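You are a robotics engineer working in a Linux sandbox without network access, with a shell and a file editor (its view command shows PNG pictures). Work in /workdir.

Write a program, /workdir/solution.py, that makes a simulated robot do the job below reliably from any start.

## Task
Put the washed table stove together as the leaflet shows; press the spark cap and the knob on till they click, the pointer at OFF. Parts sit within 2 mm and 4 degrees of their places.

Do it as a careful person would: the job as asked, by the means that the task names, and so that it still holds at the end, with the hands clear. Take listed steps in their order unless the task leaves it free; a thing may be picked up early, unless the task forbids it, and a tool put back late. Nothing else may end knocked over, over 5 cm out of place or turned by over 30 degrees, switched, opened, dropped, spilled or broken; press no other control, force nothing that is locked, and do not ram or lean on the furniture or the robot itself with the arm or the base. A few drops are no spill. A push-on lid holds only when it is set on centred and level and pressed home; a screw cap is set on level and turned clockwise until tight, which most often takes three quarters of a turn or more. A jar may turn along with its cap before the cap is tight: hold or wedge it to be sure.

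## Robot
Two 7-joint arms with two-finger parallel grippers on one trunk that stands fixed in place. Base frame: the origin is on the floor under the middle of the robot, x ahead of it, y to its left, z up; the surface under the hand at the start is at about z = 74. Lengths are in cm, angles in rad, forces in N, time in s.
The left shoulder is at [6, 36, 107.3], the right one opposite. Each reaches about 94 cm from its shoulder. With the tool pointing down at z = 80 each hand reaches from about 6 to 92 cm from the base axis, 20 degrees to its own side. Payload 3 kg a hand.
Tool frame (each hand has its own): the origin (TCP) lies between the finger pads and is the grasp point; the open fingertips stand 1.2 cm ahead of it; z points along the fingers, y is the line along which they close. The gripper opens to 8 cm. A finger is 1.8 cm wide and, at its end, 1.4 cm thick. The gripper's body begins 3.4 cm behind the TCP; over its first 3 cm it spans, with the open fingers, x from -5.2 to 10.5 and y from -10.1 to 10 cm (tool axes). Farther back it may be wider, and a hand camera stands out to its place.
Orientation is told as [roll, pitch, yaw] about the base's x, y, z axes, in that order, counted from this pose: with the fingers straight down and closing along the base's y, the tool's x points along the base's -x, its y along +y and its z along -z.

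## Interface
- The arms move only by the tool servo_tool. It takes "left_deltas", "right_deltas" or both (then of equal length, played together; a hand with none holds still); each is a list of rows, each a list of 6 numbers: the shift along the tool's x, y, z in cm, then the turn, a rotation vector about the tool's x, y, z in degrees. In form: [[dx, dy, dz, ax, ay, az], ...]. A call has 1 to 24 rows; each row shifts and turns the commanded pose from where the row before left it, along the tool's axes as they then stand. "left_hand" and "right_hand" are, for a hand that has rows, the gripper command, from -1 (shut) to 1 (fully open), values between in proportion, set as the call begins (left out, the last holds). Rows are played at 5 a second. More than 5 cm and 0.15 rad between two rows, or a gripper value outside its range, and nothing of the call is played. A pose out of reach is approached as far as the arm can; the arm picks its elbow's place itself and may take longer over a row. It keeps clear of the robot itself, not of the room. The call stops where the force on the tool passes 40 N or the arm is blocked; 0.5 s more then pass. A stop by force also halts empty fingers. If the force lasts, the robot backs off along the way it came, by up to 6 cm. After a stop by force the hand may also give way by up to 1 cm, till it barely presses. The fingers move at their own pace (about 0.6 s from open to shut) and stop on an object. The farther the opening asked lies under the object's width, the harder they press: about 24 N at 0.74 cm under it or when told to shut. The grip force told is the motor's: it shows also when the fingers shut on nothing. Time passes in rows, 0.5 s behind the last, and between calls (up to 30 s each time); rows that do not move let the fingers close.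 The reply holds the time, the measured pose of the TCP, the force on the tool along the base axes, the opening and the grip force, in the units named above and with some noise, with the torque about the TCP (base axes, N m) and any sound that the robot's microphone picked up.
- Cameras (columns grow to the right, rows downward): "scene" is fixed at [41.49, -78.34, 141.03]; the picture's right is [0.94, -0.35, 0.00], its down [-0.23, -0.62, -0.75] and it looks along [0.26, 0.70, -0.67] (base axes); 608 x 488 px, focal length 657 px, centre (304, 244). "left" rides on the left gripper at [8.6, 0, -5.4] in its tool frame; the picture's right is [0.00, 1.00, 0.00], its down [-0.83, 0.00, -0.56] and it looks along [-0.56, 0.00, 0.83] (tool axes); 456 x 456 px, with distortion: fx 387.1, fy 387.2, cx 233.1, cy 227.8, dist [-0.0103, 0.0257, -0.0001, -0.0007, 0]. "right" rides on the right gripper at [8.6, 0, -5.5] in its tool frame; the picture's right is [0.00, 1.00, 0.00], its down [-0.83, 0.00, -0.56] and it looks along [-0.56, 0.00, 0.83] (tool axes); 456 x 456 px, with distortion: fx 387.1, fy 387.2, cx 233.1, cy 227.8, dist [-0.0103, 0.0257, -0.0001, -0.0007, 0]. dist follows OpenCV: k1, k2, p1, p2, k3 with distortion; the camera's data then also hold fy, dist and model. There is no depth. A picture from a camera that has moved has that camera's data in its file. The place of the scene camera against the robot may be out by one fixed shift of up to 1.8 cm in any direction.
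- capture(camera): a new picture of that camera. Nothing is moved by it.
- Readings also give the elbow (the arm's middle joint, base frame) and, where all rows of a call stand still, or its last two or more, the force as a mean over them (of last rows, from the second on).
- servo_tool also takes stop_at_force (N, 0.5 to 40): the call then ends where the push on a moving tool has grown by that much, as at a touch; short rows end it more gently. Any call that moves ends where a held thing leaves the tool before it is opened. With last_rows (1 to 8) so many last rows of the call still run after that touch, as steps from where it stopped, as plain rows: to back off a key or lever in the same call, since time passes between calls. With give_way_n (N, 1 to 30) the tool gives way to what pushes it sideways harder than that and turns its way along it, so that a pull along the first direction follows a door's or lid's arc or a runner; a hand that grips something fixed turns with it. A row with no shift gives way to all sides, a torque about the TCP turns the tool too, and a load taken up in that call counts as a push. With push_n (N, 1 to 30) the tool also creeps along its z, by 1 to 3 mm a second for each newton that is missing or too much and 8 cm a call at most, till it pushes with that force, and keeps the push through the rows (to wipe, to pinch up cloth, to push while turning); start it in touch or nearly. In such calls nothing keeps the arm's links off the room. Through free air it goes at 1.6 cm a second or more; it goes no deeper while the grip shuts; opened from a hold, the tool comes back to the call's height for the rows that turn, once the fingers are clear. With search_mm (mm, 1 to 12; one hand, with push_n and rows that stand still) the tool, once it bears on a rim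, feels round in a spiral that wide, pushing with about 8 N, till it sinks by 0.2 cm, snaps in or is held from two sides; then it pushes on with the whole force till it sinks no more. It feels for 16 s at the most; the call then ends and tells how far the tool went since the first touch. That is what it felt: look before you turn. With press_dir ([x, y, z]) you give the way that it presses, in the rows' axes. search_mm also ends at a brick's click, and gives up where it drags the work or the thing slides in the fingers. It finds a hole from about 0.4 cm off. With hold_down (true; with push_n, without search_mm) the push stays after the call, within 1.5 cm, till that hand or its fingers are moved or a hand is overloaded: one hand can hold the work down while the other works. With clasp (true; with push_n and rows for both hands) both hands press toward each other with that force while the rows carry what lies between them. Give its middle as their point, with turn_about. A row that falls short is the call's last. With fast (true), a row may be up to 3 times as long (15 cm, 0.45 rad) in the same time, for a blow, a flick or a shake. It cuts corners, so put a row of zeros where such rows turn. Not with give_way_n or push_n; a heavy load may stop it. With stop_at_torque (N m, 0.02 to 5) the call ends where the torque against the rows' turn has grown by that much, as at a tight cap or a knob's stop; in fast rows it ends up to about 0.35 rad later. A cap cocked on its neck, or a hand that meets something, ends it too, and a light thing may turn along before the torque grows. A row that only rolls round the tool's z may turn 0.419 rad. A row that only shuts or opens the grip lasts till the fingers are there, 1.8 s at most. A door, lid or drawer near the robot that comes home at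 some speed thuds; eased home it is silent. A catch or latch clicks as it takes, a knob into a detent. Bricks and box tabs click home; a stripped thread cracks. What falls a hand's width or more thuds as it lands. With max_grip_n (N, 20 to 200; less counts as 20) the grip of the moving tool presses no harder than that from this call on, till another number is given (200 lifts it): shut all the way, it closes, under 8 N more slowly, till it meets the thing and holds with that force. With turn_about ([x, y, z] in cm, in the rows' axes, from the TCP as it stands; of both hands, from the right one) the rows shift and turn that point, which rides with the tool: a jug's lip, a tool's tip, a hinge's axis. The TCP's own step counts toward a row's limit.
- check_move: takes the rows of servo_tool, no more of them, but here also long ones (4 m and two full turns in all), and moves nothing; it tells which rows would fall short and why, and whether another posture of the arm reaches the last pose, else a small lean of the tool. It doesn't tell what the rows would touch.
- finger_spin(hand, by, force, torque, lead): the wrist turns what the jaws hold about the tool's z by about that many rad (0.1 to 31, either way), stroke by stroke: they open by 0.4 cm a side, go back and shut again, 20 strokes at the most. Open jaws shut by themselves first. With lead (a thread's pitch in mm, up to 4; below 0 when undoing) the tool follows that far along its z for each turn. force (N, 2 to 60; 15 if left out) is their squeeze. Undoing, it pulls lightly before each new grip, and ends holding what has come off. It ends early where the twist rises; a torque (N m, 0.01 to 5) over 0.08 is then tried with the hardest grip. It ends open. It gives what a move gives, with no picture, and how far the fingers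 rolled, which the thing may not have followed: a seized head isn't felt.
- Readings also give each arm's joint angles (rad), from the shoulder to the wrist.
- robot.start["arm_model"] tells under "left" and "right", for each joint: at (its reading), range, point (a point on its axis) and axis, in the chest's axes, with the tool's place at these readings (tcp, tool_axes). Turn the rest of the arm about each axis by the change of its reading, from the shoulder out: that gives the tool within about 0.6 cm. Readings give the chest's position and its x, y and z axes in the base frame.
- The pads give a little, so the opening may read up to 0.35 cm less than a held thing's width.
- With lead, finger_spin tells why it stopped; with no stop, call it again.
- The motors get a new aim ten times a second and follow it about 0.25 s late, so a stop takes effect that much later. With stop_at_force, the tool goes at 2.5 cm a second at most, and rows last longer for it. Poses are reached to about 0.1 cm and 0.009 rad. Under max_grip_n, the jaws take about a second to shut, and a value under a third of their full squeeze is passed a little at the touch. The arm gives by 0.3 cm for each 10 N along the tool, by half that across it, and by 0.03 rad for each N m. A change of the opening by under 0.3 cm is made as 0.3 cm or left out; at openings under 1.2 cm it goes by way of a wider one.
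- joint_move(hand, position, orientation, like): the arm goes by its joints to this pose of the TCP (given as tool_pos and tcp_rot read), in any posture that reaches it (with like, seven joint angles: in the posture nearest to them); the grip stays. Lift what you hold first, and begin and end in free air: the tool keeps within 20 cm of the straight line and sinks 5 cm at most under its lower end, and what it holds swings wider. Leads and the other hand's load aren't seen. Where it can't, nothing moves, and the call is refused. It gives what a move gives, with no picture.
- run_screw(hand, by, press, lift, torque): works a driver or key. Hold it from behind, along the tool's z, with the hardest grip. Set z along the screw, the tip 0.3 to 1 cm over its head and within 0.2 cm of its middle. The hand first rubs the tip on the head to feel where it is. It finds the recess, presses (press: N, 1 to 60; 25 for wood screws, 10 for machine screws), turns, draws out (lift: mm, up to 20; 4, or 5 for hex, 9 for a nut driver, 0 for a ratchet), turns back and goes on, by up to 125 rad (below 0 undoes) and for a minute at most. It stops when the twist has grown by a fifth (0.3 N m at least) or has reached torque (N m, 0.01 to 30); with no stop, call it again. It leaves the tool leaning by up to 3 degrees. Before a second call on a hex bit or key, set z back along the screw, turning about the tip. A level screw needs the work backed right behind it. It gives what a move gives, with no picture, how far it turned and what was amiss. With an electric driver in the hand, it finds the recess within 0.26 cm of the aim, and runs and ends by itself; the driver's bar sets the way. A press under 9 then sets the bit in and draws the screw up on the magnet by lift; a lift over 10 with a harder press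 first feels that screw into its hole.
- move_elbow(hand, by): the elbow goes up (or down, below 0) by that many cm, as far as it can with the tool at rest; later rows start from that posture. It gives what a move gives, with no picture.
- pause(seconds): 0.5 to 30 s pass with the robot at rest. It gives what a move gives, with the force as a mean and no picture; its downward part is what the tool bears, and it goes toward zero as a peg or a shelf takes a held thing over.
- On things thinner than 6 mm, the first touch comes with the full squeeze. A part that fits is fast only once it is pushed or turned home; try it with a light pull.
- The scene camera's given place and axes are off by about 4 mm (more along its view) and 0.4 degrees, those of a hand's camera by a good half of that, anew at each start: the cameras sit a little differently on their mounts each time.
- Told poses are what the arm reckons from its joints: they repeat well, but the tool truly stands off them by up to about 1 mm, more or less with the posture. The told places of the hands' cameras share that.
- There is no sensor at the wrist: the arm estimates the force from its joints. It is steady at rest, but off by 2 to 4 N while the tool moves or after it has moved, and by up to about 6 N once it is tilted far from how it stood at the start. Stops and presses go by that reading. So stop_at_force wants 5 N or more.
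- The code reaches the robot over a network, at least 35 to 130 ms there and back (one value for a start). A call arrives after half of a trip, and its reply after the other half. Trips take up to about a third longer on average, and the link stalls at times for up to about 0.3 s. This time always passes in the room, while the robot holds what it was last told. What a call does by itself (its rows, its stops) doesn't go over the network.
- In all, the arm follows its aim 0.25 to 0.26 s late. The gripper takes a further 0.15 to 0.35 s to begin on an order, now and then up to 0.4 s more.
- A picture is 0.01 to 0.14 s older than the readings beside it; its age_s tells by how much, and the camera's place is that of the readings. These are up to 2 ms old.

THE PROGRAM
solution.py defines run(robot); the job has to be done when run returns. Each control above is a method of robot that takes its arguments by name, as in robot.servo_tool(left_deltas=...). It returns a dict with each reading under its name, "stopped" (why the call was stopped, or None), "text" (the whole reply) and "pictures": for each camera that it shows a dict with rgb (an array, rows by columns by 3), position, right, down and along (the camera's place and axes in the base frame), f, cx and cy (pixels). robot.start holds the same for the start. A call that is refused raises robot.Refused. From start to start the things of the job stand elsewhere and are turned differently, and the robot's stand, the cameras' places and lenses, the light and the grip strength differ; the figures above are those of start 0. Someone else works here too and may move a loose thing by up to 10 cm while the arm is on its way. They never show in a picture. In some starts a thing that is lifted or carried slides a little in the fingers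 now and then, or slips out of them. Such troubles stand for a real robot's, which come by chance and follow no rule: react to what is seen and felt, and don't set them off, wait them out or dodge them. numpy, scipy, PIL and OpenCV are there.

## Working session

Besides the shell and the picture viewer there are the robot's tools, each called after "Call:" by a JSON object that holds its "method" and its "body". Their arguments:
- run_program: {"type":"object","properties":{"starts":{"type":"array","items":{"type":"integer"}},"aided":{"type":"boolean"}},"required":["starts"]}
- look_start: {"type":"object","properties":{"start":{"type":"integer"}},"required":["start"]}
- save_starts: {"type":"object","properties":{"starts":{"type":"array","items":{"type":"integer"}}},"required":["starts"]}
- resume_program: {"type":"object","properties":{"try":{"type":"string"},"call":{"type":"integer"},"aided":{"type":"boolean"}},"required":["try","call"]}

Start 0 reads:
time_s: 0.0
left_tool_pos: [52.62, 12.29, 106.92]
left_tcp_rot: [0.0, 0.0, 0.003]
left_ft_force: [0.0, 0.0, 0.0]
left_moment: [0.0, 0.0, 0.0]
left_grip_width: 8.01
left_grasp_force: 0.1
left_joint angles: [0.386, -0.07, 0.084, 2.157, 0.007, 1.054, 0.469]
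left_elbow: [11.32, 33.11, 139.4]
right_tool_pos: [59.39, -31.27, 106.83]
right_tcp_rot: [0.0, 0.002, 0.0]
right_ft_force: [0.0, 0.0, 0.0]
right_moment: [0.0, 0.0, 0.0]
right_grip_width: 8.01
right_grasp_force: 0.1
right_joint angles: [0.059, -0.03, 0.028, 2.112, 0.0, 1.061, 0.087]
right_elbow: [13.3, -35.3, 139.1]
chest position: [-0.01, -0.01, 107.32]
chest axes: [[1.0, 0.0004, 0.0], [-0.0004, 1.0, 0.0], [0.0, 0.0, 1.0]]
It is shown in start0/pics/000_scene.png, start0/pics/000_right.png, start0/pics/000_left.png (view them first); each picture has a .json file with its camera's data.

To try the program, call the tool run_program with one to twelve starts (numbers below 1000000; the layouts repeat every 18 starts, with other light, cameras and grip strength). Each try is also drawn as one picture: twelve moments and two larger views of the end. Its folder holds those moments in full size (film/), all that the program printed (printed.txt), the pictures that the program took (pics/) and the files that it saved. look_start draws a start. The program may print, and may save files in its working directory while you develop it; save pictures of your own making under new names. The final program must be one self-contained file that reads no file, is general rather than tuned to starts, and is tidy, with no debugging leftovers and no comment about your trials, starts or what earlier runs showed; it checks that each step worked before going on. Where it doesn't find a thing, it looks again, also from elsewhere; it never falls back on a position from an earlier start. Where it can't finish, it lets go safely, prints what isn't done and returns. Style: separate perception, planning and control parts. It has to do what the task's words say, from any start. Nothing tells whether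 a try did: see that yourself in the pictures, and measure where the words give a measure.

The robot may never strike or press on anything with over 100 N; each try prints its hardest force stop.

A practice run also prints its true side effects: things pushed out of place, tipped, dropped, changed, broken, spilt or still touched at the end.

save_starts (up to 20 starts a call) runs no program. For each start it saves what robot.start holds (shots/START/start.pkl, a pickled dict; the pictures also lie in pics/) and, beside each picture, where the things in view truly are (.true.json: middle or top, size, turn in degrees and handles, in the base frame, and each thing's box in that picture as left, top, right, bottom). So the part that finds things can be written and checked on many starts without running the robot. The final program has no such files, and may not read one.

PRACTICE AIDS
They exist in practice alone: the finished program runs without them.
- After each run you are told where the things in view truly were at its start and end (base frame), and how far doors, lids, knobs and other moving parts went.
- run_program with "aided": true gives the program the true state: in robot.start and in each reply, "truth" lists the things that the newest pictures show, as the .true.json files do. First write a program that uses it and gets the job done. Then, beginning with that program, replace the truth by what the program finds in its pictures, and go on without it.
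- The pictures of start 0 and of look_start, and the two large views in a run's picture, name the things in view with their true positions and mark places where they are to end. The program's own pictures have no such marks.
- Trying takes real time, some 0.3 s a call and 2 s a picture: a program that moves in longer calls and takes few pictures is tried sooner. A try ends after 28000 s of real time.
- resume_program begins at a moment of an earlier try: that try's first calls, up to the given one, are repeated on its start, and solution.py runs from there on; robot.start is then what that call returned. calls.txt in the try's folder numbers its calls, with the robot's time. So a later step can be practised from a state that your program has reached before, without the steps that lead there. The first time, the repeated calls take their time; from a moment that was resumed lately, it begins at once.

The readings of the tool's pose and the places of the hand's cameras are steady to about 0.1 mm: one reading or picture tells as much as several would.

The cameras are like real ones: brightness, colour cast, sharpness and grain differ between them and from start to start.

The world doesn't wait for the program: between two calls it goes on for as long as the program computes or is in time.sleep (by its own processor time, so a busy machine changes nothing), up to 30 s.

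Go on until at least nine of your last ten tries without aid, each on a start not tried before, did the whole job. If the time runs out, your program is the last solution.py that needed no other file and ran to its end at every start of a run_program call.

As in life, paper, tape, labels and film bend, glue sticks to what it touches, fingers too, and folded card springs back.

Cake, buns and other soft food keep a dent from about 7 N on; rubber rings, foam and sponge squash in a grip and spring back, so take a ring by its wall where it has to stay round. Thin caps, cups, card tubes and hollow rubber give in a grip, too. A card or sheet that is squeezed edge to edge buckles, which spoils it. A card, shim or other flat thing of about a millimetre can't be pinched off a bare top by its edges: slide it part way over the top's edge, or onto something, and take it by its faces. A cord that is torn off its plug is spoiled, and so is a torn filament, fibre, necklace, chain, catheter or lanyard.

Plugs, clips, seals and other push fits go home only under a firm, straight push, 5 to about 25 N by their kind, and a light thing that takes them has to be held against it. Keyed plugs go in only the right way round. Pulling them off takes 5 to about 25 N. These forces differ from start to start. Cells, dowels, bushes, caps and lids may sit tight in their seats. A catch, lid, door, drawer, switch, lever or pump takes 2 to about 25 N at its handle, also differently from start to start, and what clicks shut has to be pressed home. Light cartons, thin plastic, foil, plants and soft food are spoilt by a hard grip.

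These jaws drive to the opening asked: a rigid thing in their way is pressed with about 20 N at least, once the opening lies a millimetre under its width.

```bash
cd /workdir; ls -laR . | head -50; for f in start0/pics/*.json; do echo $f; cat $f; echo; done; nproc; free -g; python3 -V; pip list 2>/dev/null
```

```text
.:
total 16
drwxr-xr-x  4 agent agent 4096 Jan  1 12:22 .
drwxr-xr-x 22 root  root  4096 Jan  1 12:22 ..
drwxr-xr-x  2 agent agent 4096 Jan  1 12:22 pics
drwxr-xr-x  3 agent agent 4096 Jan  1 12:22 start0

./pics:
total 8
drwxr-xr-x 2 agent agent 4096 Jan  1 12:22 .
drwxr-xr-x 4 agent agent 4096 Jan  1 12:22 ..

./start0:
total 12
drwxr-xr-x 3 agent agent 4096 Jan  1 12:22 .
drwxr-xr-x 4 agent agent 4096 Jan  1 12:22 ..
drwxr-xr-x 2 agent agent 4096 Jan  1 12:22 pics

./start0/pics:
total 956
drwxr-xr-x 2 agent agent   4096 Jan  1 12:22 .
drwxr-xr-x 3 agent agent   4096 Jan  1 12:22 ..
-rw-r--r-- 1 agent agent    274 Jan  1  1970 000_left.json
-rw-r--r-- 1 agent agent 260003 Jan  1  1970 000_left.png
-rw-r--r-- 1 agent agent    275 Jan  1  1970 000_right.json
-rw-r--r-- 1 agent agent 259059 Jan  1  1970 000_right.png
-rw-r--r-- 1 agent agent    196 Jan  1  1970 000_scene.json
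-rw-r--r-- 1 agent agent 430330 Jan  1  1970 000_scene.png
start0/pics/000_left.json
{"position": [44.07, 12.26, 112.45], "right": [-0.0026, 1.0, -0.0007], "down": [0.8269, 0.0026, 0.5624], "along": [0.5624, 0.0009, -0.8269], "f": 387.1, "cx": 233.1, "cy": 227.8, "fy": 387.2, "dist": [-0.0103, 0.0257, -0.0001, -0.0007, 0], "model": "radial", "age_s": 0.029}
start0/pics/000_right.json
{"position": [50.85, -31.31, 112.34], "right": [0.0012, 1.0, -0.0005], "down": [0.8275, -0.0007, 0.5615], "along": [0.5615, -0.0012, -0.8275], "f": 387.1, "cx": 233.1, "cy": 227.8, "fy": 387.2, "dist": [-0.0103, 0.0257, -0.0001, -0.0007, 0], "model": "radial", "age_s": 0.04}
start0/pics/000_scene.json
{"position": [41.49, -78.34, 141.03], "right": [0.9365, -0.3506, 0.0], "down": [-0.2332, -0.6228, -0.7468], "along": [0.2619, 0.6994, -0.665], "f": 656.7, "cx": 304.0, "cy": 244.0, "age_s": 0.037}
2
               total        used        free      shared  buff/cache   available
Mem:               3           0           3           0           0           3
Swap:              0           0           0
Python 3.13.15
```

View /workdir/start0/pics/000_scene.png

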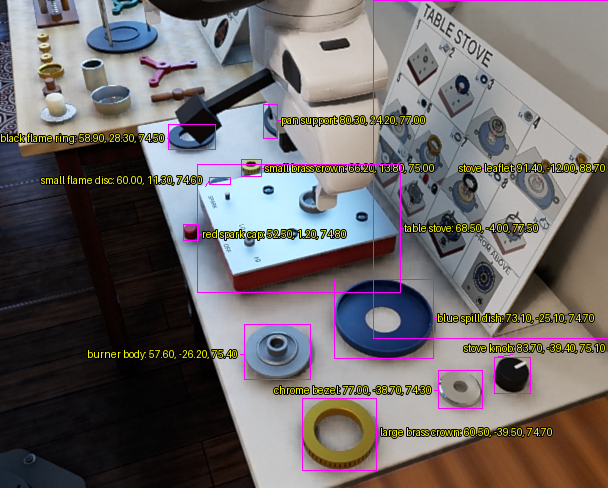

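View /workdir/start0/pics/000_right.png

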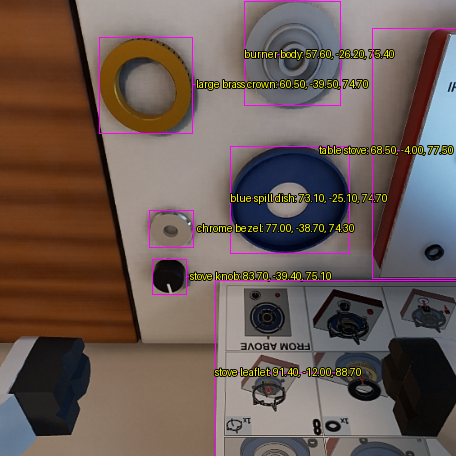

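View /workdir/start0/pics/000_left.png

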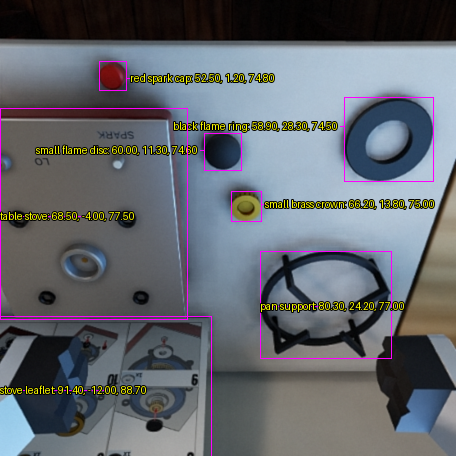

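Call:
{"method": "save_starts", "body": {"starts": [0,1,2,3,4,5,6,7,8,9,10,11,12,13,14,15,16,17]}}

```text
shots/0: start.pkl, pics/000_scene.true.json, pics/000_right.true.json, pics/000_left.true.json
shots/1: start.pkl, pics/000_scene.true.json, pics/000_right.true.json, pics/000_left.true.json
shots/2: start.pkl, pics/000_scene.true.json, pics/000_right.true.json, pics/000_left.true.json
shots/3: start.pkl, pics/000_scene.true.json, pics/000_right.true.json, pics/000_left.true.json
shots/4: start.pkl, pics/000_scene.true.json, pics/000_right.true.json, pics/000_left.true.json
shots/5: start.pkl, pics/000_scene.true.json, pics/000_right.true.json, pics/000_left.true.json
shots/6: start.pkl, pics/000_scene.true.json, pics/000_right.true.json, pics/000_left.true.json
shots/7: start.pkl, pics/000_scene.true.json, pics/000_right.true.json, pics/000_left.true.json
shots/8: start.pkl, pics/000_scene.true.json, pics/000_right.true.json, pics/000_left.true.json
shots/9: start.pkl, pics/000_scene.true.json, pics/000_right.true.json, pics/000_left.true.json
shots/10: start.pkl, pics/000_scene.true.json, pics/000_right.true.json, pics/000_left.true.json
shots/11: start.pkl, pics/000_scene.true.json, pics/000_right.true.json, pics/000_left.true.json
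shots/12: start.pkl, pics/000_scene.true.json, pics/000_right.true.json, pics/000_left.true.json
shots/13: start.pkl, pics/000_scene.true.json, pics/000_right.true.json, pics/000_left.true.json
shots/14: start.pkl, pics/000_scene.true.json, pics/000_right.true.json, pics/000_left.true.json
shots/15: start.pkl, pics/000_scene.true.json, pics/000_right.true.json, pics/000_left.true.json
shots/16: start.pkl, pics/000_scene.true.json, pics/000_right.true.json, pics/000_left.true.json
shots/17: start.pkl, pics/000_scene.true.json, pics/000_right.true.json, pics/000_left.true.json
```

```bash
cd /workdir; ls -R shots | head -40; python3 -c "import numpy, scipy, cv2, PIL; print(numpy.__version__, scipy.__version__, cv2.__version__, PIL.__version__)"; python3 -c "import matplotlib"
```

```text
shots:
0
1
10
11
12
13
14
15
16
17
2
3
4
5
6
7
8
9

shots/0:
pics
start.pkl

shots/0/pics:
000_left.json
000_left.png
000_left.true.json
000_right.json
000_right.png
000_right.true.json
000_scene.json
000_scene.png
000_scene.true.json

shots/1:
pics
start.pkl

shots/1/pics:
2.3.5 1.16.1 4.12.0 12.3.0Traceback (most recent call last):
  File "<string>", line 1, in <module>
    import matplotlib
ModuleNotFoundError: No module named 'matplotlib'
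```

```bash
cd /workdir; cat shots/0/pics/000_scene.true.json; echo; python3 -c "
import pickle
s=pickle.load(open('shots/0/start.pkl','rb'))
for k,v in s.items():
    if k=='pictures':
        for c,p in v.items(): print(c,{a:(b.shape if a=='rgb' else b) for a,b in p.items()})
    else: print(k,':',v)
"
```

```text
{"time_s": 0.0, "things": [{"name": "blue spill dish", "centre": [73.1, -25.1, 74.7], "size": [13.2, 13.2, 1.4], "yaw": -96.0, "tilt": 0, "foot_top_z": [74.0, 75.4], "box": [334, 279, 433, 358]}, {"name": "burner body", "centre": [57.6, -26.2, 75.4], "size": [8.4, 8.4, 2.9], "yaw": -134.0, "tilt": 0, "foot_top_z": [74.0, 76.9], "box": [244, 324, 310, 379]}, {"name": "small brass crown", "centre": [66.2, 13.8, 75.0], "size": [3.3, 3.3, 2.0], "yaw": -85.0, "tilt": 0, "foot_top_z": [74.0, 76.0], "box": [241, 159, 261, 176]}, {"name": "small flame disc", "centre": [60.0, 11.3, 74.6], "size": [3.8, 3.8, 1.2], "yaw": 5.0, "tilt": 0, "foot_top_z": [74.0, 75.2], "box": [209, 177, 230, 184]}, {"name": "large brass crown", "centre": [60.5, -39.5, 74.7], "size": [8.4, 8.4, 1.5], "yaw": 108.0, "tilt": 0, "foot_top_z": [74.0, 75.5], "box": [302, 398, 376, 470]}, {"name": "black flame ring", "centre": [58.9, 28.3, 74.5], "size": [8.8, 8.8, 1.1], "yaw": -32.0, "tilt": 0, "foot_top_z": [74.0, 75.1], "box": [168, 124, 215, 149]}, {"name": "pan support", "centre": [80.3, 24.2, 77.0], "size": [16.4, 16.4, 6.1], "yaw": 87.0, "tilt": 0, "foot_top_z": [74.0, 80.1], "box": [263, 104, 277, 138]}, {"name": "chrome bezel", "centre": [77.0, -38.7, 74.3], "size": [5.2, 5.2, 0.7], "yaw": -82.0, "tilt": 0, "foot_top_z": [74.0, 74.7], "box": [438, 370, 482, 408]}, {"name": "stove knob", "centre": [83.7, -39.4, 75.1], "size": [4.0, 4.0, 2.2], "yaw": 99.0, "tilt": 0, "foot_top_z": [74.0, 76.2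], "box": [494, 357, 530, 393]}, {"name": "red spark cap", "centre": [52.5, 1.2, 74.8], "size": [2.2, 2.2, 1.6], "yaw": 92.0, "tilt": 0, "foot_top_z": [74.0, 75.6], "box": [183, 224, 198, 240]}, {"name": "table stove", "centre": [68.5, -4.0, 77.5], "size": [21.2, 26.6, 7.0], "yaw": -90.0, "tilt": 0, "foot_top_z": [74.0, 81.0], "box": [197, 164, 400, 292]}, {"name": "stove leaflet", "centre": [91.4, -12.0, 88.7], "size": [42.0, 12.6, 29.3], "yaw": -90.0, "tilt": 0, "foot_top_z": [74.0, 103.3], "box": [373, 0, 608, 338]}]}
stopped : None
text : time_s: 0.0
left_tool_pos: [52.62, 12.29, 106.92]
left_tcp_rot: [0.0, 0.0, 0.003]
left_ft_force: [0.0, 0.0, 0.0]
left_moment: [0.0, 0.0, 0.0]
left_grip_width: 8.01
left_grasp_force: 0.1
left_joint angles: [0.386, -0.07, 0.084, 2.157, 0.007, 1.054, 0.469]
left_elbow: [11.32, 33.11, 139.4]
right_tool_pos: [59.39, -31.27, 106.83]
right_tcp_rot: [0.0, 0.002, 0.0]
right_ft_force: [0.0, 0.0, 0.0]
right_moment: [0.0, 0.0, 0.0]
right_grip_width: 8.01
right_grasp_force: 0.1
right_joint angles: [0.059, -0.03, 0.028, 2.112, 0.0, 1.061, 0.087]
right_elbow: [13.3, -35.3, 139.1]
chest position: [-0.01, -0.01, 107.32]
chest axes: [[1.0, 0.0004, 0.0], [-0.0004, 1.0, 0.0], [0.0, 0.0, 1.0]]
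time_s : 0.0
left_tool_pos : [52.62, 12.29, 106.92]
left_tcp_rot : [0.0, 0.0, 0.003]
left_ft_force : [0.0, 0.0, 0.0]
left_moment : [0.0, 0.0, 0.0]
left_grip_width : 8.01
left_grasp_force : 0.1
left_joint angles : [0.386, -0.07, 0.084, 2.157, 0.007, 1.054, 0.469]
left_elbow : [11.32, 33.11, 139.4]
right_tool_pos : [59.39, -31.27, 106.83]
right_tcp_rot : [0.0, 0.002, 0.0]
right_ft_force : [0.0, 0.0, 0.0]
right_moment : [0.0, 0.0, 0.0]
right_grip_width : 8.01
right_grasp_force : 0.1
right_joint angles : [0.059, -0.03, 0.028, 2.112, 0.0, 1.061, 0.087]
right_elbow : [13.3, -35.3, 139.1]
chest position : [-0.01, -0.01, 107.32]
chest axes : [[1.0, 0.0004, 0.0], [-0.0004, 1.0, 0.0], [0.0, 0.0, 1.0]]
scene {'position': array([ 41.49, -78.34, 141.03]), 'right': array([ 0.9365, -0.3506,  0.    ]), 'down': array([-0.2332, -0.6228, -0.7468]), 'along': array([ 0.2619,  0.6994, -0.665 ]), 'f': 656.7, 'cx': 304.0, 'cy': 244.0, 'age_s': 0.037, 'rgb': (488, 608, 3)}
right {'position': array([ 50.85, -31.31, 112.34]), 'right': array([ 1.2e-03,  1.0e+00, -5.0e-04]), 'down': array([ 8.275e-01, -7.000e-04,  5.615e-01]), 'along': array([ 0.5615, -0.0012, -0.8275]), 'f': 387.1, 'cx': 233.1, 'cy': 227.8, 'fy': 387.2, 'dist': array([-0.0103,  0.0257, -0.0001, -0.0007,  0.    ]), 'model': 'radial', 'age_s': 0.04, 'rgb': (456, 456, 3)}
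left {'position': array([ 44.07,  12.26, 112.45]), 'right': array([-2.6e-03,  1.0e+00, -7.0e-04]), 'down': array([0.8269, 0.0026, 0.5624]), 'along': array([ 0.5624,  0.0009, -0.8269]), 'f': 387.1, 'cx': 233.1, 'cy': 227.8, 'fy': 387.2, 'dist': array([-0.0103,  0.0257, -0.0001, -0.0007,  0.    ]), 'model': 'radial', 'age_s': 0.029, 'rgb': (456, 456, 3)}
arm_model : {'left': {'at': [0.38502, -0.06964, 0.08465, 2.1567, 0.0075, 1.05418, 0.46932], 'range': [[-2.86234, 2.86234], [-1.72788, 1.72788], [-2.86234, 2.86234], [0.10472, 3.03687], [-2.86234, 2.86234], [-0.57596, 3.12414], [-3.64774, 2.07694]], 'point': [[6.0, 36.0, 0.0], [6.0, 36.0, 0.0], [3.96, 36.83, 31.52], [11.3, 33.1, 32.1], [44.75, 16.21, 20.3], [44.75, 16.21, 20.3], [52.61, 12.25, 9.61]], 'axis': [[0.0, 0.0, -1.0], [0.3756, 0.9268, 0.0], [0.0644, -0.0261, -0.9976], [0.4524, 0.8918, 0.0059], [-0.7768, 0.3908, 0.4939], [0.4491, 0.8935, -0.0006], [0.0002, 0.0006, 1.0]], 'slides': [False, False, False, False, False, False, False], 'tcp': [52.6, 12.25, -0.39], 'tool_axes': [[-1.0, -0.0035, 0.0002], [-0.0035, 1.0, -0.0006], [-0.0002, -0.0006, -1.0]]}, 'right': {'at': [0.05969, -0.03002, 0.0281, 2.11202, 0.00035, 1.06116, 0.08814], 'range': [[-2.86234, 2.86234], [-1.72788, 1.72788], [-2.86234, 2.86234], [0.10472, 3.03687], [-2.86234, 2.86234], [-0.57596, 3.12414], [-3.64774, 2.07694]], 'point': [[6.0, -36.0, 0.0], [6.0, -36.0, 0.0], [5.06, -36.06, 31.59], [13.27, -35.33, 31.83], [50.65, -32.05, 20.24], [50.65, -32.05, 20.24], [59.4, -31.29, 9.53]], 'axis': [[0.0, 0.0, 1.0], [-0.0597, 0.9982, 0.0], [-0.0299, -0.0018, 0.9996], [-0.0876, 0.9962, -0.0008], [0.8688, 0.076, -0.4892], [-0.0875, 0.9962, -0.0006], [-0.0015, -0.0007, -1.0]], 'slides': [False, False, False, False, False, False, False], 'tcp': [59.39, -31.3, -0.47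], 'tool_axes': [[-1.0, 0.0005, 0.0015], [0.0005, 1.0, -0.0007], [-0.0015, -0.0007, -1.0]]}}
```

```bash
cd /workdir; mkdir -p dev; python3 -c "
from PIL import Image
for g in range(3):
    W=Image.new('RGB',(608*3,488*2))
    for i in range(6):
        W.paste(Image.open(f'shots/{g*6+i}/pics/000_scene.png'),((i%3)*608,(i//3)*488))
    W.save(f'dev/scenes{g}.png')
"
```

```text
(no output)
```

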